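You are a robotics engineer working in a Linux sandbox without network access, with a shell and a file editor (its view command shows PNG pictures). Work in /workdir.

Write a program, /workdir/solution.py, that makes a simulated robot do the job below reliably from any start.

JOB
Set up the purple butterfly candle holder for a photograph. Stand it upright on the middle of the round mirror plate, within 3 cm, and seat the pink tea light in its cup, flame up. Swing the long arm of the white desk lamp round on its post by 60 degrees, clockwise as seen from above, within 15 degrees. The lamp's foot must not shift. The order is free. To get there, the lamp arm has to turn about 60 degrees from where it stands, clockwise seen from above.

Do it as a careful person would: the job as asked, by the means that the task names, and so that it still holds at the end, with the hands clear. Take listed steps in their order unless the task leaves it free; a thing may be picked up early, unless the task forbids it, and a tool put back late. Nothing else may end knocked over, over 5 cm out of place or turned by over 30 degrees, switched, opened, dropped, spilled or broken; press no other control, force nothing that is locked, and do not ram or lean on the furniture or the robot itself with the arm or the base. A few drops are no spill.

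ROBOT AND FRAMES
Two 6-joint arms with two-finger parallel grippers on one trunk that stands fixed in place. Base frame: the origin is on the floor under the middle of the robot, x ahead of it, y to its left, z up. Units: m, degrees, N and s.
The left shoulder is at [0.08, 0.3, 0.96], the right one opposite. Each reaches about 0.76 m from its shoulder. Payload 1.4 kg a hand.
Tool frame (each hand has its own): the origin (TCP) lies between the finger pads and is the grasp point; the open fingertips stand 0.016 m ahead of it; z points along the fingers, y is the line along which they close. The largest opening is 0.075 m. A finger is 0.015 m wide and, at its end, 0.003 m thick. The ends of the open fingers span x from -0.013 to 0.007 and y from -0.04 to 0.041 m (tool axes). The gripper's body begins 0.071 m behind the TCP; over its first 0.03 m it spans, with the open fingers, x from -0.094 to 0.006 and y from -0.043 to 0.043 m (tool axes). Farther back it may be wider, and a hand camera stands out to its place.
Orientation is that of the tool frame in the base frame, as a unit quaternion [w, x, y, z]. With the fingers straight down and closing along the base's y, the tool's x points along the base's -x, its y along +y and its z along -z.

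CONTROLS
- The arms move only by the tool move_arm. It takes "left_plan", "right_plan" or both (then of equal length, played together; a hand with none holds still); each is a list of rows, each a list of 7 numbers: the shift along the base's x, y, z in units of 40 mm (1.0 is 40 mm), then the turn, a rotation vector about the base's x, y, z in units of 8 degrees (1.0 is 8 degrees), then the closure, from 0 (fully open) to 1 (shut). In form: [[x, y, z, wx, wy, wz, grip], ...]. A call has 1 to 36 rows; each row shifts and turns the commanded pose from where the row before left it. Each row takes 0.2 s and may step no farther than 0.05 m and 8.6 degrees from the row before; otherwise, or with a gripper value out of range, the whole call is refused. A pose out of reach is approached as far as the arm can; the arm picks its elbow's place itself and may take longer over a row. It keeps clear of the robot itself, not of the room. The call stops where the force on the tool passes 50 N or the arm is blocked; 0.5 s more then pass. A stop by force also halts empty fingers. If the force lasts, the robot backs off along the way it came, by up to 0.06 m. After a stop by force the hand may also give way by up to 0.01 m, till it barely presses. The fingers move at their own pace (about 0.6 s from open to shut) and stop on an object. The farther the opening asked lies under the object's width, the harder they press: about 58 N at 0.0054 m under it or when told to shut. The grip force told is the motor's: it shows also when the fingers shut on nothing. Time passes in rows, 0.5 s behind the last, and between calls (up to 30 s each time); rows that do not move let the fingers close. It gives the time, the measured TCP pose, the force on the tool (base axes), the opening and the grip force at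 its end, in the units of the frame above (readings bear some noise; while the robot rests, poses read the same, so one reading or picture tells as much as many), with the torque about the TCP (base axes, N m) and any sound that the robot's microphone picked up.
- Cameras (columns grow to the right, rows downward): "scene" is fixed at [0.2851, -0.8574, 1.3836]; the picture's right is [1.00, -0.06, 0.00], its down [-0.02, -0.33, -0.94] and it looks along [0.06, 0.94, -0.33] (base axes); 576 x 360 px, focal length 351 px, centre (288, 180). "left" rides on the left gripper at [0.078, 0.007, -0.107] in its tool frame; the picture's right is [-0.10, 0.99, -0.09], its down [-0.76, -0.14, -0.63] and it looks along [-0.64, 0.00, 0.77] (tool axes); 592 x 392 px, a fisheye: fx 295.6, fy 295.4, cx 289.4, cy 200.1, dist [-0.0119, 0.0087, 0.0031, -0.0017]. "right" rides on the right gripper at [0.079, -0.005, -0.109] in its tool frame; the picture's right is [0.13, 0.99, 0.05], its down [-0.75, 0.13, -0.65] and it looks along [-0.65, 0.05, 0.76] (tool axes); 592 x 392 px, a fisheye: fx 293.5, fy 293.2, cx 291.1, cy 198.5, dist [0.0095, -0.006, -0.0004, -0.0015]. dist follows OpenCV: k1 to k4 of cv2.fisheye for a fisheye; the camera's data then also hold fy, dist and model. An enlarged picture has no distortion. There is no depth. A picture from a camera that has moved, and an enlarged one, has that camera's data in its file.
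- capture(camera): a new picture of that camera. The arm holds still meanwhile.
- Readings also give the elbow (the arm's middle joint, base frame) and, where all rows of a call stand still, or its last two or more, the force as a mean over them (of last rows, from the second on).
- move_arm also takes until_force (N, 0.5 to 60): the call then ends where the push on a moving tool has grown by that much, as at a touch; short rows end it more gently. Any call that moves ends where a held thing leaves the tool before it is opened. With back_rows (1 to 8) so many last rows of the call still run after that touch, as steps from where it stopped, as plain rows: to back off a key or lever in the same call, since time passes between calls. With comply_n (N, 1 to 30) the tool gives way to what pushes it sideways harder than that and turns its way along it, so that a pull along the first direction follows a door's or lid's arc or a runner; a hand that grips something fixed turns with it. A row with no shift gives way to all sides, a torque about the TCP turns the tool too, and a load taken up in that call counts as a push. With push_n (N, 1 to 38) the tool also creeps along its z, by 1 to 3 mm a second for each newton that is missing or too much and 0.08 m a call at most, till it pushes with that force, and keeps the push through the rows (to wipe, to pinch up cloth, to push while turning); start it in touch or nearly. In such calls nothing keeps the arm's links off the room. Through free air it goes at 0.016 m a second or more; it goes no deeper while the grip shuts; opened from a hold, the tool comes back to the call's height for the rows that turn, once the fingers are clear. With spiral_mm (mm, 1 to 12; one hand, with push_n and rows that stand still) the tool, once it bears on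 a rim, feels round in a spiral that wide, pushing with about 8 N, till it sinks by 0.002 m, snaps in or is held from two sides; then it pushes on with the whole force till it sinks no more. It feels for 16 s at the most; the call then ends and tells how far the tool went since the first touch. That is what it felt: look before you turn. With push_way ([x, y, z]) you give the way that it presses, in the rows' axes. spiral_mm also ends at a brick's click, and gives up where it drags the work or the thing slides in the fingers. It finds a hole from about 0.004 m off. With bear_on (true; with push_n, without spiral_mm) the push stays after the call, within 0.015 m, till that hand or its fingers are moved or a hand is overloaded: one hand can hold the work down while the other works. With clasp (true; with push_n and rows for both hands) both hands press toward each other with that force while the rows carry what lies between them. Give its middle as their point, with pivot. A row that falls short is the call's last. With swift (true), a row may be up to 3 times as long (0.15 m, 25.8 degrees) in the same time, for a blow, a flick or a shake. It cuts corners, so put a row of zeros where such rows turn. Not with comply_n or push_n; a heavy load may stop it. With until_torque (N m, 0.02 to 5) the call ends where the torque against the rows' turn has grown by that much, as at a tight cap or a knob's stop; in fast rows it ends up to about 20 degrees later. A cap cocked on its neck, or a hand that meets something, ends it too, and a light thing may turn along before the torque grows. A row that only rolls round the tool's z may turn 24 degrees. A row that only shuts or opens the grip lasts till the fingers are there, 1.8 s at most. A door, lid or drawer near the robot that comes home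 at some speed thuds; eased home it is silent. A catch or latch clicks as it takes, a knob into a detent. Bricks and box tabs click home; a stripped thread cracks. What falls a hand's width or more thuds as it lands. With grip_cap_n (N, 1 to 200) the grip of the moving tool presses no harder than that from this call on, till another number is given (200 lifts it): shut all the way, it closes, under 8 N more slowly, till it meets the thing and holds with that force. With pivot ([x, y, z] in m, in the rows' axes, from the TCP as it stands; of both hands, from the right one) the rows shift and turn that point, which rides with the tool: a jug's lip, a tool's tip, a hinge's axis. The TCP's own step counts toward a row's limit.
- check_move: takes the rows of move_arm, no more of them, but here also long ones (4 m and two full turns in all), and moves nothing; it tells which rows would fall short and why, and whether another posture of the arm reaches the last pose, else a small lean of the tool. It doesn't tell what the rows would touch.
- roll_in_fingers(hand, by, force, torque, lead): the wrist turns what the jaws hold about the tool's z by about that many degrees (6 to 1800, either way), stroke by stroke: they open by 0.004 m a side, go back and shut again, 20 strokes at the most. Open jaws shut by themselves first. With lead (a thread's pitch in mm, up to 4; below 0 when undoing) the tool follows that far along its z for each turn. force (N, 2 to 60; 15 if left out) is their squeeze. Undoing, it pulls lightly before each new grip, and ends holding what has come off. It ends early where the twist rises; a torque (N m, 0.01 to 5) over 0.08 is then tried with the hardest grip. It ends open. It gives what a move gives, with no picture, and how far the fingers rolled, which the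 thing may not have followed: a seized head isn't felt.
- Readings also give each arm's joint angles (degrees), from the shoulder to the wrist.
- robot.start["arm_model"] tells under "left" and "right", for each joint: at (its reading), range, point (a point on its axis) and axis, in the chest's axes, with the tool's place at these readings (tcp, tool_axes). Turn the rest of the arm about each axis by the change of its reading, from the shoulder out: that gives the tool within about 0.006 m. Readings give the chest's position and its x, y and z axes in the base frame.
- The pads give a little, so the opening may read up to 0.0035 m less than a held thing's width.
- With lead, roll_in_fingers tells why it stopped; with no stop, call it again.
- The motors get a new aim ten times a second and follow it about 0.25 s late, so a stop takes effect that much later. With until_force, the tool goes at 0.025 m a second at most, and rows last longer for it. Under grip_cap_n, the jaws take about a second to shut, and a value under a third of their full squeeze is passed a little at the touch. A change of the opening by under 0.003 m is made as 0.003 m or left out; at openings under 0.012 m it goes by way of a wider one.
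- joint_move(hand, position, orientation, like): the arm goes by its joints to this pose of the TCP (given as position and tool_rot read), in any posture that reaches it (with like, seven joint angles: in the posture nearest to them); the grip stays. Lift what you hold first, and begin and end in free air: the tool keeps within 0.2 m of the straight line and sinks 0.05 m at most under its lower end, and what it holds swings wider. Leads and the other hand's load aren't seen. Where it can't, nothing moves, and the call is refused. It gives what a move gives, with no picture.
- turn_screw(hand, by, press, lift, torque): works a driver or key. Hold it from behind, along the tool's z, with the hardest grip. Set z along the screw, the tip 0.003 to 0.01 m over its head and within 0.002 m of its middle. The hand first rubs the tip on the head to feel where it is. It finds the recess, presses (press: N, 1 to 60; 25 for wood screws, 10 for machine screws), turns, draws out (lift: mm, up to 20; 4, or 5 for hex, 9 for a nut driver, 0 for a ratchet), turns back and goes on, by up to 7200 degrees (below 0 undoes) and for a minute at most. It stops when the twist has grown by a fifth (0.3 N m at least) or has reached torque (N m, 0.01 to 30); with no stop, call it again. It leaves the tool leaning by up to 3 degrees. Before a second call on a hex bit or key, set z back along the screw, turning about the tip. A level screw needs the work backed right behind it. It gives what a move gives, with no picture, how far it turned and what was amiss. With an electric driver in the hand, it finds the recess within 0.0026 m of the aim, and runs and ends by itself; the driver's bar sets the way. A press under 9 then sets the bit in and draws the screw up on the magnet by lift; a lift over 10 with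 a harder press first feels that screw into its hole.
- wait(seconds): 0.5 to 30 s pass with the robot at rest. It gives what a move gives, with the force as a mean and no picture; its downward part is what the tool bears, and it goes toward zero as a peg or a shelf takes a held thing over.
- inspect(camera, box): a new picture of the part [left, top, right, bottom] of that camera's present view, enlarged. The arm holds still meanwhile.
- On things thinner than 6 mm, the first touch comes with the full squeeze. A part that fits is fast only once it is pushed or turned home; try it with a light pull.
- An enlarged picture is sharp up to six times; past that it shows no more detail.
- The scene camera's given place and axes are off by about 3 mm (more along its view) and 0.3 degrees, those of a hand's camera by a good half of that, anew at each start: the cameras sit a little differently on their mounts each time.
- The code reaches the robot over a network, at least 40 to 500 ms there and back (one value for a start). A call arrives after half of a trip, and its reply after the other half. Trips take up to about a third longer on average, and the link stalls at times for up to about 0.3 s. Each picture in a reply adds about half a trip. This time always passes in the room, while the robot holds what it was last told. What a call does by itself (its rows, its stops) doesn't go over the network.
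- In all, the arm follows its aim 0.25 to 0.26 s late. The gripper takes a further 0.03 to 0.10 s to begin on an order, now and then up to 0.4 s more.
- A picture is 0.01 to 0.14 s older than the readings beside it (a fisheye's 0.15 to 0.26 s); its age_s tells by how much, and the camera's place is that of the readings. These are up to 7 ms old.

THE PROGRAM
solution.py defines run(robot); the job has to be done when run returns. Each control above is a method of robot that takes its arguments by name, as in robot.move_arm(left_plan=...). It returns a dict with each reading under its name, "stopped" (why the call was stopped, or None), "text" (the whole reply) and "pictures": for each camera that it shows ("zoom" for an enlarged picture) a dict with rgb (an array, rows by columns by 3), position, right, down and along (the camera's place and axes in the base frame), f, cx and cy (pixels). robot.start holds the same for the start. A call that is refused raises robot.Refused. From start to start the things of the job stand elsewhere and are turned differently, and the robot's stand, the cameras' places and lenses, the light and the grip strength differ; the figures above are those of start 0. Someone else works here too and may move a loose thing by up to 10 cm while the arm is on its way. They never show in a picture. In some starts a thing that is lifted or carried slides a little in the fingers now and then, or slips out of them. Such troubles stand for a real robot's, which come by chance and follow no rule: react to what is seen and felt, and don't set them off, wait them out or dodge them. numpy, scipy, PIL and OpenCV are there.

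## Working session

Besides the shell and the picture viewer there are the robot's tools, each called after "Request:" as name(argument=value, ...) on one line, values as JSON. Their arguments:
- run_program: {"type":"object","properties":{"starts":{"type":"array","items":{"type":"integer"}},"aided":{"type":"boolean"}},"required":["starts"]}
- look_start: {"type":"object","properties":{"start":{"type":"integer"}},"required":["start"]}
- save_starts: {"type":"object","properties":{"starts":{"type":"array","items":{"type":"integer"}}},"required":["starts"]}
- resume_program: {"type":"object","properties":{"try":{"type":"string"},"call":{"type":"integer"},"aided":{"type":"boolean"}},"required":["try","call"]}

Start 0 reads:
clock: 0.0
left_position: [0.3969, 0.3004, 0.8852]
left_tool_rot: [0.0, 0.0, 1.0, -0.003]
left_contact_force: [-0.8, 1.2, -0.2]
left_wrist_torque: [-0.04, -0.01, -0.01]
left_width: 0.0749
left_grasp_force: 0.2
left_joint angles: [-0.2, 26.7, 0.0, 93.2, 60.1, 89.6, -0.3]
left_elbow: [0.1989, 0.301, 1.1961]
right_position: [0.3971, -0.3034, 0.8843]
right_tool_rot: [0.0, 0.0, 1.0, -0.004]
right_contact_force: [0.4, -1.2, 0.2]
right_wrist_torque: [-0.03, -0.02, 0.03]
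right_width: 0.0749
right_grasp_force: 0.1
right_joint angles: [-0.3, 26.8, 0.0, 93.3, 59.8, 90.4, -0.3]
right_elbow: [0.1989, -0.3011, 1.196]
chest position: [0.0001, -0.0001, 0.96]
chest axes: [[1.0, 0.0, 0.0], [0.0, 1.0, 0.0], [0.0, 0.0, 1.0]]
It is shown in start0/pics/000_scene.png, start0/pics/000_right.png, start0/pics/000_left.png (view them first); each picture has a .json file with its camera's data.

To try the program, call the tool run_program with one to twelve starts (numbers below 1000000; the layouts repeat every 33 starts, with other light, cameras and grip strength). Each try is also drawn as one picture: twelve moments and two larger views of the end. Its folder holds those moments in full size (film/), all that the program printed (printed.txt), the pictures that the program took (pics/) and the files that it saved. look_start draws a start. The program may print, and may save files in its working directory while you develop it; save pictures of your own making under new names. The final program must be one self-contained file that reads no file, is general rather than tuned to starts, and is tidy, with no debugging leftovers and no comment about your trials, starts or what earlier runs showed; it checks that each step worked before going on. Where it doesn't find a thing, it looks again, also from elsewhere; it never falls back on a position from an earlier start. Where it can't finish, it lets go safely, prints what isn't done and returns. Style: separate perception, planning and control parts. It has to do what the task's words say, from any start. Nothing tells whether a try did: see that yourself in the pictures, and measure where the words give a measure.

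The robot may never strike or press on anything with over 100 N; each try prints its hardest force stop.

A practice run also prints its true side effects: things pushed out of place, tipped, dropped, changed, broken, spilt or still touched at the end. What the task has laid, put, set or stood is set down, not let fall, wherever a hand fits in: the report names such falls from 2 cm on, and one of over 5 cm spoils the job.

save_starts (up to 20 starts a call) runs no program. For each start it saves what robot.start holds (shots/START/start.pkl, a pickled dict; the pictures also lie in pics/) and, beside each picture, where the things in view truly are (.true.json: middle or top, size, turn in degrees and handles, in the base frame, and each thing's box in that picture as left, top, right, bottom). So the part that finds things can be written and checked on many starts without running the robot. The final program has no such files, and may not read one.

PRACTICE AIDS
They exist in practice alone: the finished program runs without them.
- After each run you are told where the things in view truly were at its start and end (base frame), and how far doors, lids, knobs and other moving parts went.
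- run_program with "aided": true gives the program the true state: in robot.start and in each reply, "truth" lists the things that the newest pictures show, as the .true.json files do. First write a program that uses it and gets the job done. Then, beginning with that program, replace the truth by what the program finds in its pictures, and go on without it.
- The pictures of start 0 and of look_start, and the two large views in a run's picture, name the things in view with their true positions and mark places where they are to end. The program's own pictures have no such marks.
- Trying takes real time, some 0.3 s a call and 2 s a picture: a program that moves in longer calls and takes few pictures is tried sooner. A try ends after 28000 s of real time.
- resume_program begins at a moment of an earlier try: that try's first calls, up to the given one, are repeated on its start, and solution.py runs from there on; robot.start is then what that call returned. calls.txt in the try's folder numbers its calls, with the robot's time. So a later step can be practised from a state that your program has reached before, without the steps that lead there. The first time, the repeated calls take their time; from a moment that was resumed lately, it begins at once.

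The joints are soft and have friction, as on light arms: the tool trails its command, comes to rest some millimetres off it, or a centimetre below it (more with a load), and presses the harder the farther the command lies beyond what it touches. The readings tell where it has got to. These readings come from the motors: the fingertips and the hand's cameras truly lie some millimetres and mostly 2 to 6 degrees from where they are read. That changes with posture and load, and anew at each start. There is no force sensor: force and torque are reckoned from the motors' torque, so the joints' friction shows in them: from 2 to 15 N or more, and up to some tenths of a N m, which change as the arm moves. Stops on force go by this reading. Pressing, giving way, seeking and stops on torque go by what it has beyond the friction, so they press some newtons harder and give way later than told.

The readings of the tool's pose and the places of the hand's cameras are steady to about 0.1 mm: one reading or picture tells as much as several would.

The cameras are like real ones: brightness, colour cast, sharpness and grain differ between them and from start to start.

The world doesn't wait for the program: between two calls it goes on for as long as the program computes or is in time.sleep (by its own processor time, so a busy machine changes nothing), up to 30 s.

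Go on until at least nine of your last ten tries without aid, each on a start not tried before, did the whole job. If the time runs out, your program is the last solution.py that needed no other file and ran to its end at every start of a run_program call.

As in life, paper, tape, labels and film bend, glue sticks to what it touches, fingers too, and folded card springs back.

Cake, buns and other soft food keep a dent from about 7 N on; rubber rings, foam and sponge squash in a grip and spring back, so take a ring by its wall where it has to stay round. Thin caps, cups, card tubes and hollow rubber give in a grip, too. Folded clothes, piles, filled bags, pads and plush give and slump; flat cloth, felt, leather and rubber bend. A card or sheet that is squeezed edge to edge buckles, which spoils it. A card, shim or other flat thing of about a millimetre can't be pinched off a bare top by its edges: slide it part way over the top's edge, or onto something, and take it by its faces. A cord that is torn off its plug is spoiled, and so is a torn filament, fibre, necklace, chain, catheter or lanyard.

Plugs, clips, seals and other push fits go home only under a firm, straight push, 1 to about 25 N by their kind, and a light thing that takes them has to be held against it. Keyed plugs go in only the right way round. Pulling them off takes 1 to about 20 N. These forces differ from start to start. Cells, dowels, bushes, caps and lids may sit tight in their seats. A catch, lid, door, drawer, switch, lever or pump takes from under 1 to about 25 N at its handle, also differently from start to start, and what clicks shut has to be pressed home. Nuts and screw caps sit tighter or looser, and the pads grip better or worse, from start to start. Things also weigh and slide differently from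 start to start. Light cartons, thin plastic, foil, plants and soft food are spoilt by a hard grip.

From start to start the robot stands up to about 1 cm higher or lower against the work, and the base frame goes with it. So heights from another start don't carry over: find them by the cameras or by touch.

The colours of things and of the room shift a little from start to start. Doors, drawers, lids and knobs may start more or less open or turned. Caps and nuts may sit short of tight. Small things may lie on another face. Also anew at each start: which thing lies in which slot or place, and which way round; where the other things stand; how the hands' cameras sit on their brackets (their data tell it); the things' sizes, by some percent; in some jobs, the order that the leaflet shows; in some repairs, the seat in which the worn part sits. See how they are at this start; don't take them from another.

```bash
cd /workdir; ls -laR . | head -50; cat start0/pics/*.json; nproc; python3 -c "import cv2, scipy, numpy; print(cv2.__version__, scipy.__version__, numpy.__version__)"; pip list 2>/dev/null
```

```text
.:
total 16
drwxr-xr-x  4 agent agent 4096 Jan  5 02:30 .
drwxr-xr-x 22 root  root  4096 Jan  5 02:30 ..
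drwxr-xr-x  2 agent agent 4096 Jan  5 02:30 pics
drwxr-xr-x  3 agent agent 4096 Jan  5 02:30 start0

./pics:
total 8
drwxr-xr-x 2 agent agent 4096 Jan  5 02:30 .
drwxr-xr-x 4 agent agent 4096 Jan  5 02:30 ..

./start0:
total 12
drwxr-xr-x 3 agent agent 4096 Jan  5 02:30 .
drwxr-xr-x 4 agent agent 4096 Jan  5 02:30 ..
drwxr-xr-x 2 agent agent 4096 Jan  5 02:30 pics

./start0/pics:
total 988
drwxr-xr-x 2 agent agent   4096 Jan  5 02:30 .
drwxr-xr-x 3 agent agent   4096 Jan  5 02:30 ..
-rw-r--r-- 1 agent agent    276 Jan  1  1970 000_left.json
-rw-r--r-- 1 agent agent 336657 Jan  1  1970 000_left.png
-rw-r--r-- 1 agent agent    274 Jan  1  1970 000_right.json
-rw-r--r-- 1 agent agent 379334 Jan  1  1970 000_right.png
-rw-r--r-- 1 agent agent    198 Jan  1  1970 000_scene.json
-rw-r--r-- 1 agent agent 267896 Jan  1  1970 000_scene.png
{"position": [0.3192, 0.3083, 0.9915], "right": [0.1017, 0.9913, 0.0831], "down": [0.7616, -0.1313, 0.6347], "along": [0.6401, -0.0014, -0.7683], "f": 295.6, "cx": 289.4, "cy": 200.1, "fy": 295.4, "dist": [-0.0119, 0.0087, 0.0031, -0.0017], "model": "fisheye", "age_s": 0.192}{"position": [0.3178, -0.308, 0.9946], "right": [-0.1303, 0.99, -0.0558], "down": [0.7485, 0.1351, 0.6492], "along": [0.6502, 0.0428, -0.7586], "f": 293.5, "cx": 291.1, "cy": 198.5, "fy": 293.2, "dist": [0.0095, -0.006, -0.0004, -0.0015], "model": "fisheye", "age_s": 0.229}{"position": [0.2851, -0.8574, 1.3836], "right": [0.9983, -0.0591, 0.0], "down": [-0.0197, -0.3322, -0.943], "along": [0.0557, 0.9414, -0.3327], "f": 350.8, "cx": 288.0, "cy": 180.0, "age_s": 0.046}2
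4.12.0 1.16.1 2.3.5
```

View /workdir/start0/pics/000_scene.png

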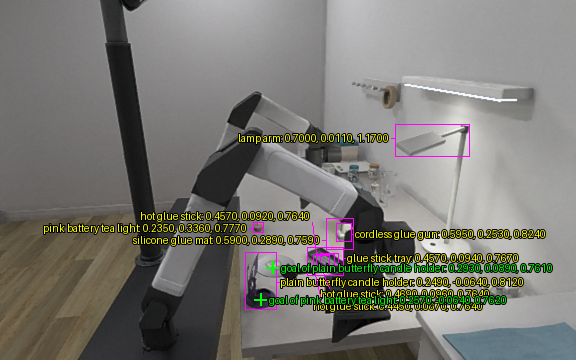

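View /workdir/start0/pics/000_right.png

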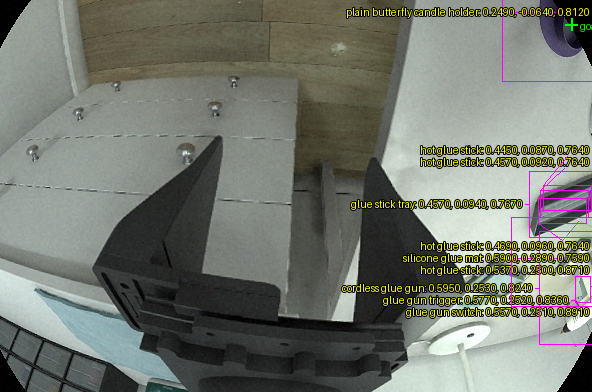

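View /workdir/start0/pics/000_left.png

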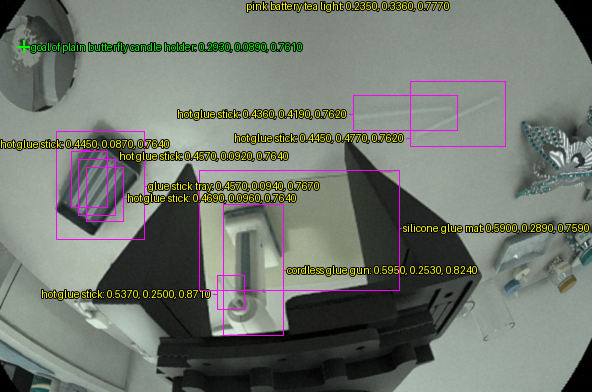

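Request:
save_starts(starts=[0,1,2,3,4,5,6,7,8,9,10,11,12,13,14,15,16,17,18,19])

```text
shots/0: start.pkl, pics/000_scene.true.json, pics/000_right.true.json, pics/000_left.true.json
shots/1: start.pkl, pics/000_scene.true.json, pics/000_right.true.json, pics/000_left.true.json
shots/2: start.pkl, pics/000_scene.true.json, pics/000_right.true.json, pics/000_left.true.json
shots/3: start.pkl, pics/000_scene.true.json, pics/000_right.true.json, pics/000_left.true.json
shots/4: start.pkl, pics/000_scene.true.json, pics/000_right.true.json, pics/000_left.true.json
shots/5: start.pkl, pics/000_scene.true.json, pics/000_right.true.json, pics/000_left.true.json
shots/6: start.pkl, pics/000_scene.true.json, pics/000_right.true.json, pics/000_left.true.json
shots/7: start.pkl, pics/000_scene.true.json, pics/000_right.true.json, pics/000_left.true.json
shots/8: start.pkl, pics/000_scene.true.json, pics/000_right.true.json, pics/000_left.true.json
shots/9: start.pkl, pics/000_scene.true.json, pics/000_right.true.json, pics/000_left.true.json
shots/10: start.pkl, pics/000_scene.true.json, pics/000_right.true.json, pics/000_left.true.json
shots/11: start.pkl, pics/000_scene.true.json, pics/000_right.true.json, pics/000_left.true.json
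shots/12: start.pkl, pics/000_scene.true.json, pics/000_right.true.json, pics/000_left.true.json
shots/13: start.pkl, pics/000_scene.true.json, pics/000_right.true.json, pics/000_left.true.json
shots/14: start.pkl, pics/000_scene.true.json, pics/000_right.true.json, pics/000_left.true.json
shots/15: start.pkl, pics/000_scene.true.json, pics/000_right.true.json, pics/000_left.true.json
shots/16: start.pkl, pics/000_scene.true.json, pics/000_right.true.json, pics/000_left.true.json
shots/17: start.pkl, pics/000_scene.true.json, pics/000_right.true.json, pics/000_left.true.json
shots/18: start.pkl, pics/000_scene.true.json, pics/000_right.true.json, pics/000_left.true.json
shots/19: start.pkl, pics/000_scene.true.json, pics/000_right.true.json, pics/000_left.true.json
```

```bash
cd /workdir; ls shots/0 shots/0/pics; cat shots/0/pics/000_scene.true.json; echo; python3 -c "
import pickle,pprint
d=pickle.load(open('shots/0/start.pkl','rb'))
for k,v in d.items():
    if k=='pictures':
        for c,p in v.items(): print(c,{a:(b if a!='rgb' else b.shape) for a,b in p.items()})
    else: print(k, v)
"
```

```text
shots/0:
pics
start.pkl

shots/0/pics:
000_left.json
000_left.png
000_left.true.json
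000_right.json
000_right.png
000_right.true.json
000_scene.json
000_scene.png
000_scene.true.json
{"time_s": 0.0, "things": [{"name": "plain butterfly candle holder", "centre": [0.249, -0.064, 0.812], "size": [0.128, 0.085, 0.107], "yaw": -92.0, "tilt": 0, "foot_top_z": [0.758, 0.865], "box": [245, 252, 276, 309]}, {"name": "mirror candle plate", "top": [0.293, 0.089, 0.761], "size": [0.088, 0.088], "yaw": -100.0}, {"name": "pink battery tea light", "centre": [0.235, 0.336, 0.777], "size": [0.038, 0.038, 0.037], "yaw": -122.0, "tilt": 0, "foot_top_z": [0.758, 0.795], "box": [253, 222, 263, 232]}, {"name": "plain holder cup", "top": [0.257, -0.064, 0.762], "size": [0.04, 0.04], "yaw": -84.0}, {"name": "lamp arm", "centre": [0.7, 0.011, 1.17], "handles": [[0.669, -0.015, 1.177]], "moves": "turns", "axis": [0.0, 0.0, 1.0], "pivot": [0.872, 0.153, 1.17], "now": 50.0, "shut_open": [-60.0, 60.0], "box": [395, 124, 469, 156]}, {"name": "hot glue stick", "centre": [0.537, 0.25, 0.871], "size": [0.1, 0.007, 0.007], "yaw": 3.0, "tilt": 0, "foot_top_z": [0.867, 0.874]}, {"name": "glue gun switch", "centre": [0.557, 0.251, 0.891], "handles": [[0.557, 0.251, 0.893]], "moves": "slides", "axis": [1.0, 0.05, 0.0], "now": 0.0, "shut_open": [0.0, 0.007]}, {"name": "hot glue stick", "centre": [0.436, 0.419, 0.762], "size": [0.1, 0.007, 0.007], "yaw": 90.0, "tilt": 0, "foot_top_z": [0.758, 0.765]}, {"name": "cordless glue gun", "centre": [0.595, 0.253, 0.824], "size": [0.152, 0.046, 0.128], "yaw": 3.0, "tilt": 0, "foot_top_z": [0.76, 0.887], "box": [336, 223, 351, 241]}, {"name": "glue gun trigger", "centre": [0.577, 0.252, 0.836], "handles": [[0.581, 0.252, 0.828]], "moves": "slides", "axis": [-1.0, -0.05, 0.0], "now": -0.0, "shut_open": [0.0, 0.008]}, {"name": "hot glue stick", "centre":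 [0.445, 0.477, 0.762], "size": [0.1, 0.007, 0.007], "yaw": 111.0, "tilt": 0, "foot_top_z": [0.758, 0.765]}, {"name": "silicone glue mat", "centre": [0.59, 0.289, 0.759], "size": [0.24, 0.19, 0.001], "yaw": -94.0, "tilt": 0, "foot_top_z": [0.758, 0.76], "box": [326, 218, 353, 249]}, {"name": "glue stick tray", "centre": [0.457, 0.094, 0.767], "size": [0.133, 0.062, 0.018], "yaw": -59.0, "tilt": 0, "foot_top_z": [0.758, 0.776], "box": [307, 247, 343, 275]}, {"name": "hot glue stick", "centre": [0.469, 0.096, 0.764], "size": [0.1, 0.007, 0.007], "yaw": -59.0, "tilt": 0, "foot_top_z": [0.76, 0.767], "box": [320, 253, 338, 265]}, {"name": "hot glue stick", "centre": [0.457, 0.092, 0.764], "size": [0.1, 0.007, 0.007], "yaw": -59.0, "tilt": 0, "foot_top_z": [0.76, 0.767], "box": [316, 254, 334, 266]}, {"name": "hot glue stick", "centre": [0.445, 0.087, 0.764], "size": [0.1, 0.007, 0.007], "yaw": -59.0, "tilt": 0, "foot_top_z": [0.76, 0.767], "box": [313, 255, 329, 266]}]}
stopped None
text clock: 0.0
left_position: [0.3969, 0.3004, 0.8852]
left_tool_rot: [0.0, 0.0, 1.0, -0.003]
left_contact_force: [-0.8, 1.2, -0.2]
left_wrist_torque: [-0.04, -0.01, -0.01]
left_width: 0.0749
left_grasp_force: 0.2
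left_joint angles: [-0.2, 26.7, 0.0, 93.2, 60.1, 89.6, -0.3]
left_elbow: [0.1989, 0.301, 1.1961]
right_position: [0.3971, -0.3034, 0.8843]
right_tool_rot: [0.0, 0.0, 1.0, -0.004]
right_contact_force: [0.4, -1.2, 0.2]
right_wrist_torque: [-0.03, -0.02, 0.03]
right_width: 0.0749
right_grasp_force: 0.1
right_joint angles: [-0.3, 26.8, 0.0, 93.3, 59.8, 90.4, -0.3]
right_elbow: [0.1989, -0.3011, 1.196]
chest position: [0.0001, -0.0001, 0.96]
chest axes: [[1.0, 0.0, 0.0], [0.0, 1.0, 0.0], [0.0, 0.0, 1.0]]
clock 0.0
left_position [0.3969, 0.3004, 0.8852]
left_tool_rot [0.0, 0.0, 1.0, -0.003]
left_contact_force [-0.8, 1.2, -0.2]
left_wrist_torque [-0.04, -0.01, -0.01]
left_width 0.0749
left_grasp_force 0.2
left_joint angles [-0.2, 26.7, 0.0, 93.2, 60.1, 89.6, -0.3]
left_elbow [0.1989, 0.301, 1.1961]
right_position [0.3971, -0.3034, 0.8843]
right_tool_rot [0.0, 0.0, 1.0, -0.004]
right_contact_force [0.4, -1.2, 0.2]
right_wrist_torque [-0.03, -0.02, 0.03]
right_width 0.0749
right_grasp_force 0.1
right_joint angles [-0.3, 26.8, 0.0, 93.3, 59.8, 90.4, -0.3]
right_elbow [0.1989, -0.3011, 1.196]
chest position [0.0001, -0.0001, 0.96]
chest axes [[1.0, 0.0, 0.0], [0.0, 1.0, 0.0], [0.0, 0.0, 1.0]]
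scene {'position': array([ 0.2851, -0.8574,  1.3836]), 'right': array([ 0.9983, -0.0591,  0.    ]), 'down': array([-0.0197, -0.3322, -0.943 ]), 'along': array([ 0.0557,  0.9414, -0.3327]), 'f': 350.8, 'cx': 288.0, 'cy': 180.0, 'age_s': 0.046, 'rgb': (360, 576, 3)}
right {'position': array([ 0.3178, -0.308 ,  0.9946]), 'right': array([-0.1303,  0.99  , -0.0558]), 'down': array([0.7485, 0.1351, 0.6492]), 'along': array([ 0.6502,  0.0428, -0.7586]), 'f': 293.5, 'cx': 291.1, 'cy': 198.5, 'fy': 293.2, 'dist': array([ 0.0095, -0.006 , -0.0004, -0.0015]), 'model': 'fisheye', 'age_s': 0.229, 'rgb': (392, 592, 3)}
left {'position': array([0.3192, 0.3083, 0.9915]), 'right': array([0.1017, 0.9913, 0.0831]), 'down': array([ 0.7616, -0.1313,  0.6347]), 'along': array([ 0.6401, -0.0014, -0.7683]), 'f': 295.6, 'cx': 289.4, 'cy': 200.1, 'fy': 295.4, 'dist': array([-0.0119,  0.0087,  0.0031, -0.0017]), 'model': 'fisheye', 'age_s': 0.192, 'rgb': (392, 592, 3)}
arm_model {'left': {'at': [-0.24, 26.71, 0.0, 93.24, 60.09, 89.58, -0.25], 'range': [[-148.0, 173.0], [-88.0, 118.0], [0.0, 0.0], [2.0, 175.0], [-88.0, 88.0], [2.0, 178.0], [-118.0, 118.0]], 'point': [[0.06, 0.3, -0.0409], [0.08, 0.3001, 0.0], [0.08, 0.3001, 0.0], [0.1987, 0.3006, 0.2358], [0.4409, 0.3016, 0.1655], [0.4804, 0.3018, 0.0915], [0.4408, 0.3014, 0.0562]], 'axis': [[0.0, 0.0, -1.0], [-0.0042, 1.0, 0.0], [0.0, 0.0, 0.0], [-0.0042, 1.0, 0.0], [-0.0042, 1.0, 0.0], [1.0, 0.0042, -0.0006], [0.0006, 0.0073, 1.0]], 'slides': [False, False, False, False, False, False, False], 'tcp': [0.3968, 0.3004, -0.0748], 'tool_axes': [[-1.0, 0.0002, 0.0006], [0.0002, 1.0, -0.0073], [-0.0006, -0.0073, -1.0]]}, 'right': {'at': [-0.32, 26.79, 0.0, 93.35, 59.84, 90.41, -0.28], 'range': [[-148.0, 173.0], [-88.0, 118.0], [0.0, 0.0], [2.0, 175.0],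 [-88.0, 88.0], [2.0, 178.0], [-118.0, 118.0]], 'point': [[0.06, -0.3, -0.0409], [0.08, -0.3001, 0.0], [0.08, -0.3001, 0.0], [0.199, -0.3007, 0.2357], [0.441, -0.3021, 0.1646], [0.4805, -0.3023, 0.0906], [0.441, -0.3024, 0.0553]], 'axis': [[0.0, 0.0, 1.0], [0.0056, 1.0, 0.0], [0.0, 0.0, 0.0], [0.0056, 1.0, 0.0], [0.0056, 1.0, 0.0], [-1.0, 0.0056, -0.0004], [0.0004, -0.0071, -1.0]], 'slides': [False, False, False, False, False, False, False], 'tcp': [0.3971, -0.3033, -0.0757], 'tool_axes': [[-1.0, 0.0006, -0.0004], [0.0006, 1.0, -0.0071], [0.0004, -0.0071, -1.0]]}}
```

Request:
save_starts(starts=[20,21,22,23,24,25,26,27,28,29,30,31,32,33,34,35,36,66,99])

```text
shots/20: start.pkl, pics/000_scene.true.json, pics/000_right.true.json, pics/000_left.true.json
shots/21: start.pkl, pics/000_scene.true.json, pics/000_right.true.json, pics/000_left.true.json
shots/22: start.pkl, pics/000_scene.true.json, pics/000_right.true.json, pics/000_left.true.json
shots/23: start.pkl, pics/000_scene.true.json, pics/000_right.true.json, pics/000_left.true.json
shots/24: start.pkl, pics/000_scene.true.json, pics/000_right.true.json, pics/000_left.true.json
shots/25: start.pkl, pics/000_scene.true.json, pics/000_right.true.json, pics/000_left.true.json
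shots/26: start.pkl, pics/000_scene.true.json, pics/000_right.true.json, pics/000_left.true.json
shots/27: start.pkl, pics/000_scene.true.json, pics/000_right.true.json, pics/000_left.true.json
shots/28: start.pkl, pics/000_scene.true.json, pics/000_right.true.json, pics/000_left.true.json
shots/29: start.pkl, pics/000_scene.true.json, pics/000_right.true.json, pics/000_left.true.json
shots/30: start.pkl, pics/000_scene.true.json, pics/000_right.true.json, pics/000_left.true.json
shots/31: start.pkl, pics/000_scene.true.json, pics/000_right.true.json, pics/000_left.true.json
shots/32: start.pkl, pics/000_scene.true.json, pics/000_right.true.json, pics/000_left.true.json
shots/33: start.pkl, pics/000_scene.true.json, pics/000_right.true.json, pics/000_left.true.json
shots/34: start.pkl, pics/000_scene.true.json, pics/000_right.true.json, pics/000_left.true.json
shots/35: start.pkl, pics/000_scene.true.json, pics/000_right.true.json, pics/000_left.true.json
shots/36: start.pkl, pics/000_scene.true.json, pics/000_right.true.json, pics/000_left.true.json
shots/66: start.pkl, pics/000_scene.true.json, pics/000_right.true.json, pics/000_left.true.json
shots/99: start.pkl, pics/000_scene.true.json, pics/000_right.true.json, pics/000_left.true.json
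```

```bash
cd /workdir; mkdir -p dev; cat > dev/summ.py <<'E'
import json,glob,pickle,os
for s in sorted(int(x) for x in os.listdir('shots')):
    T={}
    for c in ['scene','left','right']:
        for t in json.load(open(f'shots/{s}/pics/000_{c}.true.json'))['things']:
            T.setdefault(t['name'],t)
    d=pickle.load(open(f'shots/{s}/start.pkl','rb'))
    print(s, 'cam',d['pictures']['scene']['position'], d['left_position'], d['right_position'])
    for n,t in T.items():
        if 'glue' in n and 'tray' not in n and 'cordless' not in n: continue
        print('   ',n,{k:v for k,v in t.items() if k not in('name','box','moves','axis')})
E
python3 dev/summ.py | head -150
```

```text
0 cam [ 0.2851 -0.8574  1.3836] [0.3969, 0.3004, 0.8852] [0.3971, -0.3034, 0.8843]
    plain butterfly candle holder {'centre': [0.249, -0.064, 0.812], 'size': [0.128, 0.085, 0.107], 'yaw': -92.0, 'tilt': 0, 'foot_top_z': [0.758, 0.865]}
    mirror candle plate {'top': [0.293, 0.089, 0.761], 'size': [0.088, 0.088], 'yaw': -100.0}
    pink battery tea light {'centre': [0.235, 0.336, 0.777], 'size': [0.038, 0.038, 0.037], 'yaw': -122.0, 'tilt': 0, 'foot_top_z': [0.758, 0.795]}
    plain holder cup {'top': [0.257, -0.064, 0.762], 'size': [0.04, 0.04], 'yaw': -84.0}
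    lamp arm {'centre': [0.7, 0.011, 1.17], 'handles': [[0.669, -0.015, 1.177]], 'pivot': [0.872, 0.153, 1.17], 'now': 50.0, 'shut_open': [-60.0, 60.0]}
    cordless glue gun {'centre': [0.595, 0.253, 0.824], 'size': [0.152, 0.046, 0.128], 'yaw': 3.0, 'tilt': 0, 'foot_top_z': [0.76, 0.887]}
    glue stick tray {'centre': [0.457, 0.094, 0.767], 'size': [0.133, 0.062, 0.018], 'yaw': -59.0, 'tilt': 0, 'foot_top_z': [0.758, 0.776]}
1 cam [0.1982 1.199  1.3737] [0.3959, 0.3034, 0.8847] [0.3945, -0.2994, 0.8843]
    plain butterfly candle holder {'centre': [0.374, -0.095, 0.818], 'size': [0.128, 0.085, 0.107], 'yaw': -76.0, 'tilt': 0, 'foot_top_z': [0.764, 0.871]}
    mirror candle plate {'top': [0.334, 0.031, 0.767], 'size': [0.088, 0.088], 'yaw': -31.0}
    pink battery tea light {'centre': [0.372, 0.256, 0.783], 'size': [0.038, 0.038, 0.037], 'yaw': 102.0, 'tilt': 0, 'foot_top_z': [0.764, 0.801]}
    plain holder cup {'top': [0.382, -0.093, 0.768], 'size': [0.04, 0.04], 'yaw': -68.0}
    lamp arm {'centre': [0.69, -0.082, 1.176], 'handles': [[0.657, -0.106, 1.183]], 'pivot': [0.87, 0.052, 1.176], 'now': 50.0, 'shut_open': [-60.0, 60.0]}
    cordless glue gun {'centre': [0.526, 0.169, 0.83], 'size': [0.152, 0.046, 0.128], 'yaw': 5.0, 'tilt': 0, 'foot_top_z': [0.766, 0.893]}
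2 cam [0.9848 0.692  1.2509] [0.3977, 0.2995, 0.8851] [0.3968, -0.2977, 0.8841]
    plain butterfly candle holder {'centre': [0.356, -0.243, 0.815], 'size': [0.128, 0.085, 0.107], 'yaw': -99.0, 'tilt': 0, 'foot_top_z': [0.761, 0.869]}
    mirror candle plate {'top': [0.388, 0.13, 0.764], 'size': [0.088, 0.088], 'yaw': 161.0}
    pink battery tea light {'centre': [0.437, 0.251, 0.78], 'size': [0.038, 0.038, 0.037], 'yaw': -93.0, 'tilt': 0, 'foot_top_z': [0.761, 0.798]}
    plain holder cup {'top': [0.364, -0.245, 0.765], 'size': [0.04, 0.04], 'yaw': -91.0}
    lamp arm {'centre': [0.749, -0.121, 1.173], 'handles': [[0.714, -0.141, 1.18]], 'pivot': [0.944, -0.01, 1.173], 'now': 50.0, 'shut_open': [-60.0, 60.0]}
    cordless glue gun {'centre': [0.667, 0.165, 0.827], 'size': [0.152, 0.046, 0.128], 'yaw': 19.0, 'tilt': 0, 'foot_top_z': [0.763, 0.891]}
3 cam [ 1.1784 -0.4029  1.2848] [0.3982, 0.3005, 0.8854] [0.3975, -0.299, 0.8839]
    plain butterfly candle holder {'centre': [0.46, 0.102, 0.815], 'size': [0.128, 0.085, 0.107], 'yaw': -58.0, 'tilt': 0, 'foot_top_z': [0.761, 0.869]}
    mirror candle plate {'top': [0.29, 0.302, 0.764], 'size': [0.088, 0.088], 'yaw': -119.0}
    pink battery tea light {'centre': [0.212, 0.389, 0.78], 'size': [0.038, 0.038, 0.037], 'yaw': -99.0, 'tilt': 0, 'foot_top_z': [0.761, 0.798]}
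    plain holder cup {'top': [0.467, 0.107, 0.765], 'size': [0.04, 0.04], 'yaw': -50.0}
    lamp arm {'centre': [0.666, 0.385, 1.173], 'handles': [[0.655, 0.346, 1.18]], 'pivot': [0.722, 0.602, 1.173], 'now': 50.0, 'shut_open': [-60.0, 60.0]}
    glue stick tray {'centre': [0.437, 0.274, 0.77], 'size': [0.135, 0.062, 0.018], 'yaw': -61.0, 'tilt': 0, 'foot_top_z': [0.761, 0.779]}
    cordless glue gun {'centre': [0.414, 0.517, 0.827], 'size': [0.152, 0.046, 0.128], 'yaw': 67.0, 'tilt': 0, 'foot_top_z': [0.763, 0.891]}
4 cam [-1.0000e-04 -1.1098e+00  1.5172e+00] [0.3929, 0.3028, 0.8901] [0.3975, -0.2993, 0.8848]
    plain butterfly candle holder {'centre': [0.416, -0.138, 0.822], 'size': [0.128, 0.085, 0.107], 'yaw': -79.0, 'tilt': 0, 'foot_top_z': [0.768, 0.876]}
    mirror candle plate {'top': [0.371, 0.011, 0.771], 'size': [0.088, 0.088], 'yaw': 128.0}
    pink battery tea light {'centre': [0.482, 0.201, 0.787], 'size': [0.038, 0.038, 0.037], 'yaw': 173.0, 'tilt': 0, 'foot_top_z': [0.768, 0.805]}
    plain holder cup {'top': [0.424, -0.137, 0.772], 'size': [0.04, 0.04], 'yaw': -71.0}
    lamp arm {'centre': [0.725, -0.159, 1.18], 'handles': [[0.69, -0.179, 1.187]], 'pivot': [0.92, -0.049, 1.18], 'now': 50.0, 'shut_open': [-60.0, 60.0]}
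    glue stick tray {'centre': [0.527, -0.062, 0.778], 'size': [0.141, 0.065, 0.019], 'yaw': -99.0, 'tilt': 0, 'foot_top_z': [0.768, 0.788]}
    cordless glue gun {'centre': [0.649, 0.116, 0.834], 'size': [0.152, 0.046, 0.128], 'yaw': -8.0, 'tilt': 0, 'foot_top_z': [0.77, 0.898]}
5 cam [ 0.1309 -0.8183  1.3226] [0.3969, 0.3009, 0.8857] [0.397, -0.2998, 0.8843]
    plain butterfly candle holder {'centre': [0.356, -0.222, 0.819], 'size': [0.128, 0.085, 0.107], 'yaw': -75.0, 'tilt': 0, 'foot_top_z': [0.765, 0.873]}
    mirror candle plate {'top': [0.318, 0.044, 0.768], 'size': [0.088, 0.088], 'yaw': 43.0}
    pink battery tea light {'centre': [0.389, 0.337, 0.784], 'size': [0.038, 0.038, 0.037], 'yaw': 83.0, 'tilt': 0, 'foot_top_z': [0.765, 0.802]}
    plain holder cup {'top': [0.363, -0.22, 0.769], 'size': [0.04, 0.04], 'yaw': -67.0}
    lamp arm {'centre': [0.729, -0.083, 1.177], 'handles': [[0.696, -0.107, 1.184]], 'pivot': [0.91, 0.049, 1.177], 'now': 50.0, 'shut_open': [-60.0, 60.0]}
    cordless glue gun {'centre': [0.603, 0.186, 0.831], 'size': [0.152, 0.046, 0.128], 'yaw': 21.0, 'tilt': 0, 'foot_top_z': [0.767, 0.895]}
6 cam [0.2695 0.8883 1.2478] [0.3936, 0.2989, 0.8897] [0.3979, -0.303, 0.8846]
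    plain butterfly candle holder {'centre': [0.305, -0.256, 0.806], 'size': [0.128, 0.085, 0.107], 'yaw': -87.0, 'tilt': 0, 'foot_top_z': [0.752, 0.86]}
    mirror candle plate {'top': [0.339, 0.021, 0.755], 'size': [0.088, 0.088], 'yaw': -26.0}
    pink battery tea light {'centre': [0.381, 0.256, 0.771], 'size': [0.038, 0.038, 0.037], 'yaw': -144.0, 'tilt': 0, 'foot_top_z': [0.752, 0.789]}
    plain holder cup {'top': [0.313, -0.256, 0.756], 'size': [0.04, 0.04], 'yaw': -79.0}
    lamp arm {'centre': [0.72, -0.059, 1.164], 'handles': [[0.689, -0.085, 1.171]], 'pivot': [0.892, 0.084, 1.164], 'now': 50.0, 'shut_open': [-60.0, 60.0]}
    cordless glue gun {'centre': [0.608, 0.194, 0.818], 'size': [0.152, 0.046, 0.128], 'yaw': 23.0, 'tilt': 0, 'foot_top_z': [0.754, 0.882]}
    glue stick tray {'centre': [0.477, -0.045, 0.762], 'size': [0.137, 0.063, 0.018], 'yaw': -89.0, 'tilt': 0, 'foot_top_z': [0.752, 0.771]}
    jewelled butterfly candle holder {'centre': [0.531, 0.569, 0.771], 'size': [0.129, 0.085, 0.108], 'yaw': 152.0, 'tilt': 113, 'foot_top_z': [0.711, 0.831]}
7 cam [0.053  0.8677 1.2928] [0.3931, 0.3035, 0.8904] [0.3978, -0.3004, 0.8834]
    plain butterfly candle holder {'centre': [0.263, -0.187, 0.814], 'size': [0.128, 0.085, 0.107], 'yaw': -88.0, 'tilt': 0, 'foot_top_z': [0.761, 0.868]}
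    mirror candle plate {'top': [0.348, -0.01, 0.764], 'size': [0.088, 0.088], 'yaw': -134.0}
    pink battery tea light {'centre': [0.345, 0.21, 0.779], 'size': [0.038, 0.038, 0.037], 'yaw': 34.0, 'tilt': 0, 'foot_top_z': [0.761, 0.798]}
    plain holder cup {'top': [0.271, -0.187, 0.765], 'size': [0.04, 0.04], 'yaw': -80.0}
    lamp arm {'centre': [0.698, -0.17, 1.173], 'handles': [[0.663, -0.191, 1.18]], 'pivot': [0.889, -0.055, 1.173], 'now': 50.0, 'shut_open': [-60.0, 60.0]}
    glue stick tray {'centre': [0.466, -0.078, 0.769], 'size': [0.134, 0.062, 0.017], 'yaw': -113.0, 'tilt': 0, 'foot_top_z': [0.761, 0.778]}
8 cam [0.2567 1.6352 1.4359] [0.3964, 0.2995, 0.8852] [0.3974, -0.3034, 0.8844]
    plain butterfly candle holder {'centre': [0.388, -0.08, 0.81], 'size': [0.128, 0.085, 0.107], 'yaw': -87.0, 'tilt': 0, 'foot_top_z': [0.757, 0.864]}
    mirror candle plate {'top': [0.255, -0.028, 0.76], 'size': [0.088, 0.088], 'yaw': 40.0}
    pink battery tea light {'centre': [0.243, 0.256, 0.775], 'size': [0.038, 0.038, 0.037], 'yaw': 170.0, 'tilt': 0, 'foot_top_z': [0.757, 0.794]}
    plain holder cup {'top': [0.396, -0.079, 0.761], 'size': [0.04, 0.04], 'yaw': -79.0}
    lamp arm {'centre': [0.695, -0.042, 1.169], 'handles': [[0.663, -0.067, 1.176]], 'pivot': [0.872, 0.095, 1.169], 'now': 50.0, 'shut_open': [-60.0, 60.0]}
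    cordless glue gun {'centre': [0.486, 0.204, 0.822], 'size': [0.152, 0.046, 0.128], 'yaw': 2.0, 'tilt': 0, 'foot_top_z': [0.758, 0.886]}
    glue stick tray {'centre': [0.481, 0.013, 0.766], 'size': [0.131, 0.06, 0.019], 'yaw': -87.0, 'tilt': 0, 'foot_top_z': [0.757, 0.776]}
9 cam [ 0.1691 -0.8933  1.3034] [0.3959, 0.2979, 0.8857] [0.3973, -0.2997, 0.8843]
    plain butterfly candle holder {'centre': [0.29, -0.258, 0.815], 'size': [0.128, 0.085, 0.107], 'yaw': -96.0, 'tilt': 0, 'foot_top_z': [0.761, 0.869]}
    mirror candle plate {'top': [0.284, -0.032, 0.764], 'size': [0.088, 0.088], 'yaw': -106.0}
    pink battery tea light {'centre': [0.339, 0.122, 0.78], 'size': [0.038, 0.038, 0.037], 'yaw': 4.0, 'tilt': 0, 'foot_top_z': [0.761, 0.798]}
    plain holder cup {'top': [0.298, -0.259, 0.765], 'size': [0.04, 0.04], 'yaw': -88.0}
    lamp arm {'centre': [0.731, -0.121, 1.173], 'handles': [[0.698, -0.144, 1.18]], 'pivot': [0.912, 0.011, 1.173], 'now': 50.0, 'shut_open': [-60.0, 60.0]}
    cordless glue gun {'centre': [0.602, 0.137, 0.827], 'size': [0.152, 0.046, 0.128], 'yaw': -11.0, 'tilt': 0, 'foot_top_z': [0.763, 0.891]}
    glue stick tray {'centre': [0.5, -0.105, 0.771], 'size': [0.135, 0.062, 0.018], 'yaw': -85.0, 'tilt': 0, 'foot_top_z': [0.761, 0.78]}
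10 cam [0.1281 1.2447 1.29  ] [0.397, 0.3019, 0.8854] [0.399, -0.3001, 0.8844]
    plain butterfly candle holder {'centre': [0.234, -0.216, 0.811], 'size': [0.128, 0.085, 0.107], 'yaw': -104.0, 'tilt': 0, 'foot_top_z': [0.757, 0.864]}
    mirror candle plate {'top': [0.241, 0.079, 0.76], 'size': [0.088, 0.088], 'yaw': -136.0}
    pink battery tea light {'centre': [0.409, 0.256, 0.775], 'size': [0.038, 0.038, 0.037], 'yaw': -29.0, 'tilt': 0, 'foot_top_z': [0.757, 0.794]}
    plain holder cup {'top': [0.242, -0.218, 0.761], 'size': [0.04, 0.04], 'yaw': -96.0}
    lamp arm {'centre': [0.665, -0.119, 1.169], 'handles': [[0.63, -0.139, 1.176]], 'pivot': [0.858, -0.006, 1.169], 'now': 50.0, 'shut_open': [-60.0, 60.0]}
    cordless glue gun {'centre': [0.594, 0.174, 0.822], 'size': [0.152, 0.046, 0.128], 'yaw': -15.0, 'tilt': 0, 'foot_top_z': [0.758, 0.886]}
11 cam [ 0.2654 -0.8969  1.3569] [0.3971, 0.3006, 0.8855] [0.3977, -0.2976, 0.8842]
    plain butterfly candle holder {'centre': [0.309, -0.166, 0.813], 'size': [0.128, 0.085, 0.107], 'yaw': -75.0, 'tilt': 0, 'foot_top_z': [0.759, 0.866]}
    mirror candle plate {'top': [0.224, 0.031, 0.762], 'size': [0.088, 0.088], 'yaw': 144.0}
    pink battery tea light {'centre': [0.198, 0.205, 0.778], 'size': [0.038, 0.038, 0.037], 'yaw': -119.0, 'tilt': 0, 'foot_top_z': [0.759, 0.796]}
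    plain holder cup {'top': [0.317, -0.163, 0.763], 'size': [0.04, 0.04], 'yaw': -67.0}
    lamp arm {'centre': [0.654, -0.173, 1.171], 'handles': [[0.62, -0.195, 1.178]], 'pivot': [0.845, -0.056, 1.171], 'now': 50.0, 'shut_open': [-60.0, 60.0]}
    glue stick tray {'centre': [0.447, -0.095, 0.769], 'size': [0.126, 0.058, 0.019], 'yaw': -93.0, 'tilt': 0, 'foot_top_z': [0.759, 0.778]}
12 cam [0.2481 0.8896 1.3583] [0.3946, 0.3007, 0.8892] [0.3973, -0.3034, 0.8841]
    plain butterfly candle holder {'centre': [0.341, -0.179, 0.806], 'size': [0.128, 0.085, 0.107], 'yaw': -100.0, 'tilt': 0, 'foot_top_z': [0.752, 0.86]}
    mirror candle plate {'top': [0.246, 0.026, 0.755], 'size': [0.088, 0.088], 'yaw': -174.0}
    pink battery tea light {'centre': [0.248, 0.215, 0.771], 'size': [0.038, 0.038, 0.037], 'yaw': -72.0, 'tilt': 0, 'foot_top_z': [0.752, 0.789]}
    plain holder cup {'top': [0.349, -0.181, 0.756], 'size': [0.04, 0.04], 'yaw': -92.0}
    lamp arm {'centre': [0.675, 0.008, 1.164], 'handles': [[0.644, -0.018, 1.171]], 'pivot': [0.846, 0.152, 1.164], 'now': 50.0, 'shut_open': [-60.0, 60.0]}
    cordless glue gun {'centre': [0.541, 0.295, 0.818], 'size': [0.152, 0.046, 0.128], 'yaw': 49.0, 'tilt': 0, 'foot_top_z': [0.754, 0.882]}
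    glue stick tray {'centre': [0.412, 0.102, 0.761], 'size': [0.139, 0.064, 0.018], 'yaw': -140.0, 'tilt': 0, 'foot_top_z': [0.752, 0.77]}
13 cam [-0.0172  1.1379  1.569 ] [0.3994, 0.2992, 0.8856] [0.3977, -0.2995, 0.8844]
    plain butterfly candle holder {'centre': [0.508, -0.21, 0.82], 'size': [0.128, 0.085, 0.107], 'yaw': -65.0, 'tilt': 0, 'foot_top_z': [0.767, 0.874]}
    mirror candle plate {'top': [0.293, 0.062, 0.77], 'size': [0.088, 0.088], 'yaw': 78.0}
    pink battery tea light {'centre': [0.317, 0.308, 0.785], 'size': [0.038, 0.038, 0.037], 'yaw': 172.0, 'tilt': 0, 'foot_top_z': [0.767, 0.804]}
    plain holder cup {'top': [0.515, -0.206, 0.771], 'size': [0.04, 0.04], 'yaw': -57.0}
    lamp arm {'centre': [0.749, -0.075, 1.178], 'handles': [[0.718, -0.101, 1.186]], 'pivot': [0.92, 0.069, 1.179], 'now': 50.0, 'shut_open': [-60.0, 60.0]}
    cordless glue gun {'centre': [0.646, 0.225, 0.832], 'size': [0.152, 0.046, 0.128], 'yaw': 60.0, 'tilt': 0, 'foot_top_z': [0.768, 0.896]}
    glue stick tray {'centre': [0.5, -0.025, 0.776], 'size': [0.121, 0.056, 0.018], 'yaw': -60.0, 'tilt': 0, 'foot_top_z': [0.767, 0.785]}
14 cam [ 0.0891 -0.8468  1.4222] [0.3966, 0.3004, 0.8846] [0.3933, -0.3004, 0.8842]
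    plain butterfly candle holder {'centre': [0.318, -0.276, 0.821], 'size': [0.128, 0.085, 0.107], 'yaw': -106.0, 'tilt': 0, 'foot_top_z': [0.768, 0.875]}
    mirror candle plate {'top': [0.303, 0.002, 0.771], 'size': [0.088, 0.088], 'yaw': 158.0}
    pink battery tea light {'centre': [0.303, 0.174, 0.786], 'size': [0.038, 0.038, 0.037], 'yaw': 29.0, 'tilt': 0, 'foot_top_z': [0.768, 0.805]}
    plain holder cup {'top': [0.326, -0.279, 0.772], 'size': [0.04, 0.04], 'yaw': -98.0}
    lamp arm {'centre': [0.737, -0.189, 1.179], 'handles': [[0.702, -0.209, 1.186]], 'pivot': [0.934, -0.083, 1.179], 'now': 50.0, 'shut_open': [-60.0, 60.0]}
    glue stick tray {'centre': [0.521, -0.131, 0.777], 'size': [0.132, 0.061, 0.018], 'yaw': -76.0, 'tilt': 0, 'foot_top_z': [0.768, 0.785]}
    cordless glue gun {'centre': [0.598, 0.071, 0.833], 'size': [0.152, 0.046, 0.128], 'yaw': -4.0, 'tilt': 0, 'foot_top_z': [0.769, 0.897]}
15 cam [-0.0451  1.1284  1.4512] [0.3974, 0.3031, 0.8857] [0.3965, -0.3006, 0.8847]
    plain butterfly candle holder {'centre': [0.361, -0.212, 0.812], 'size': [0.128, 0.085, 0.107], 'yaw': -84.0, 'tilt': 0, 'foot_top_z': [0.758, 0.865]}
    mirror candle plate {'top': [0.311, -0.039, 0.761], 'size': [0.088, 0.088], 'yaw': -62.0}
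    pink battery tea light {'centre': [0.365, 0.292, 0.777], 'size': [0.038, 0.038, 0.037], 'yaw': -147.0, 'tilt': 0, 'foot_top_z': [0.758, 0.795]}
    plain holder cup {'top': [0.369, -0.211, 0.762], 'size': [0.04, 0.04], 'yaw': -76.0}
    lamp arm {'centre': [0.683, -0.049, 1.17], 'handles': [[0.651, -0.075, 1.177]], 'pivot': [0.855, 0.093, 1.17], 'now': 50.0, 'shut_open': [-60.0, 60.0]}
    cordless glue gun {'centre': [0.538, 0.2, 0.824], 'size': [0.152, 0.046, 0.128], 'yaw': 10.0, 'tilt': 0, 'foot_top_z': [0.76, 0.888]}
    glue stick tray {'centre': [0.403, 0.018, 0.768], 'size': [0.126, 0.058, 0.018], 'yaw': -79.0, 'tilt': 0, 'foot_top_z': [0.758, 0.777]}
16 cam [0.2671 1.2392 1.4347] [0.3977, 0.2991, 0.8854] [0.3933, -0.2992, 0.8844]
    plain butterfly candle holder {'centre': [0.221, -0.1, 0.815], 'size': [0.128, 0.085, 0.107], 'yaw': -79.0, 'tilt': 0, 'foot_top_z': [0.761, 0.869]}
    mirror candle plate {'top': [0.26, 0.036, 0.764], 'size': [0.088, 0.088], 'yaw': -111.0}
    pink battery tea light {'centre': [0.306, 0.248, 0.78], 'size': [0.038, 0.038, 0.037], 'yaw': -79.0, 'tilt': 0, 'foot_top_z': [0.761, 0.798]}
    plain holder cup {'top': [0.229, -0.099, 0.765], 'size': [0.04, 0.04], 'yaw': -71.0}
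    lamp arm {'centre': [0.691, -0.104, 1.173], 'handles': [[0.659, -0.128, 1.18]], 'pivot': [0.871, 0.029, 1.173], 'now': 50.0, 'shut_open': [-60.0, 60.0]}
    cordless glue gun {'centre': [0.529, 0.147, 0.827], 'size': [0.152, 0.046, 0.128], 'yaw': 21.0, 'tilt': 0, 'foot_top_z': [0.763, 0.891]}
    glue stick tray {'centre': [0.437, -0.099, 0.771], 'size': [0.124, 0.057, 0.019], 'yaw': -96.0, 'tilt': 0, 'foot_top_z': [0.761, 0.781]}
17 cam [ 0.0983 -0.8139  1.3728] [0.3999, 0.2992, 0.8997] [0.3963, -0.3015, 0.8843]
    plain butterfly candle holder {'centre': [0.33, -0.212, 0.811], 'size': [0.128, 0.085, 0.107], 'yaw': -79.0, 'tilt': 0, 'foot_top_z': [0.758, 0.865]}
    mirror candle plate {'top': [0.307, 0.005, 0.761], 'size': [0.088, 0.088], 'yaw': 173.0}
    pink battery tea light {'centre': [0.314, 0.136, 0.776], 'size': [0.038, 0.038, 0.037], 'yaw': -162.0, 'tilt': 0, 'foot_top_z': [0.758, 0.795]}
    plain holder cup {'top': [0.338, -0.21, 0.762], 'size': [0.04, 0.04], 'yaw': -71.0}
    lamp arm {'centre': [0.68, -0.118, 1.169], 'handles': [[0.645, -0.139, 1.177]], 'pivot': [0.872, -0.003, 1.17], 'now': 50.0, 'shut_open': [-60.0, 60.0]}
    cordless glue gun {'centre': [0.59, 0.189, 0.823], 'size': [0.152, 0.046, 0.128], 'yaw': -36.0, 'tilt': 0, 'foot_top_z': [0.759, 0.887]}
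18 cam [-0.3881  1.3846  1.4132] [0.3971, 0.2999, 0.885] [0.3973, -0.2973, 0.8842]
    plain butterfly candle holder {'centre': [0.494, -0.238, 0.812], 'size': [0.128, 0.085, 0.107], 'yaw': -83.0, 'tilt': 0, 'foot_top_z': [0.759, 0.866]}
    mirror candle plate {'top': [0.396, -0.026, 0.762], 'size': [0.088, 0.088], 'yaw': 122.0}
    pink battery tea light {'centre': [0.419, 0.232, 0.777], 'size': [0.038, 0.038, 0.037], 'yaw': 43.0, 'tilt': 0, 'foot_top_z': [0.759, 0.796]}
    plain holder cup {'top': [0.502, -0.237, 0.763], 'size': [0.04, 0.04], 'yaw': -75.0}
    lamp arm {'centre': [0.738, -0.154, 1.171], 'handles': [[0.703, -0.175, 1.178]], 'pivot': [0.931, -0.04, 1.171], 'now': 50.0, 'shut_open': [-60.0, 60.0]}
    glue stick tray {'centre': [0.515, -0.079, 0.768], 'size': [0.137, 0.063, 0.018], 'yaw': -96.0, 'tilt': 0, 'foot_top_z': [0.759, 0.777]}
    cordless glue gun {'centre': [0.626, 0.119, 0.824], 'size': [0.152, 0.046, 0.128], 'yaw': -14.0, 'tilt': 0, 'foot_top_z': [0.76, 0.888]}
19 cam [0.2183 1.2113 1.3482] [0.3969, 0.3011, 0.8864] [0.398, -0.3011, 0.8852]
    plain butterfly candle holder {'centre': [0.442, -0.253, 0.821], 'size': [0.128, 0.085, 0.107], 'yaw': -105.0, 'tilt': 0, 'foot_top_z': [0.767, 0.874]}
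    mirror candle plate {'top': [0.323, -0.03, 0.77], 'size': [0.088, 0.088], 'yaw': 118.0}
    pink battery tea light {'centre': [0.305, 0.183, 0.786], 'size': [0.038, 0.038, 0.037], 'yaw': 146.0, 'tilt': 0, 'foot_top_z': [0.767, 0.804]}Traceback (most recent call last):
  File "/workdir/dev/summ.py", line 8, in <module>
    print(s, 'cam',d['pictures']['scene']['position'], d['left_position'], d['right_position'])
    ~~~~~^^^^^^^^^^^^^^^^^^^^^^^^^^^^^^^^^^^^^^^^^^^^^^^^^^^^^^^^^^^^^^^^^^^^^^^^^^^^^^^^^^^^^^
BrokenPipeError: [Errno 32] Broken pipe
```

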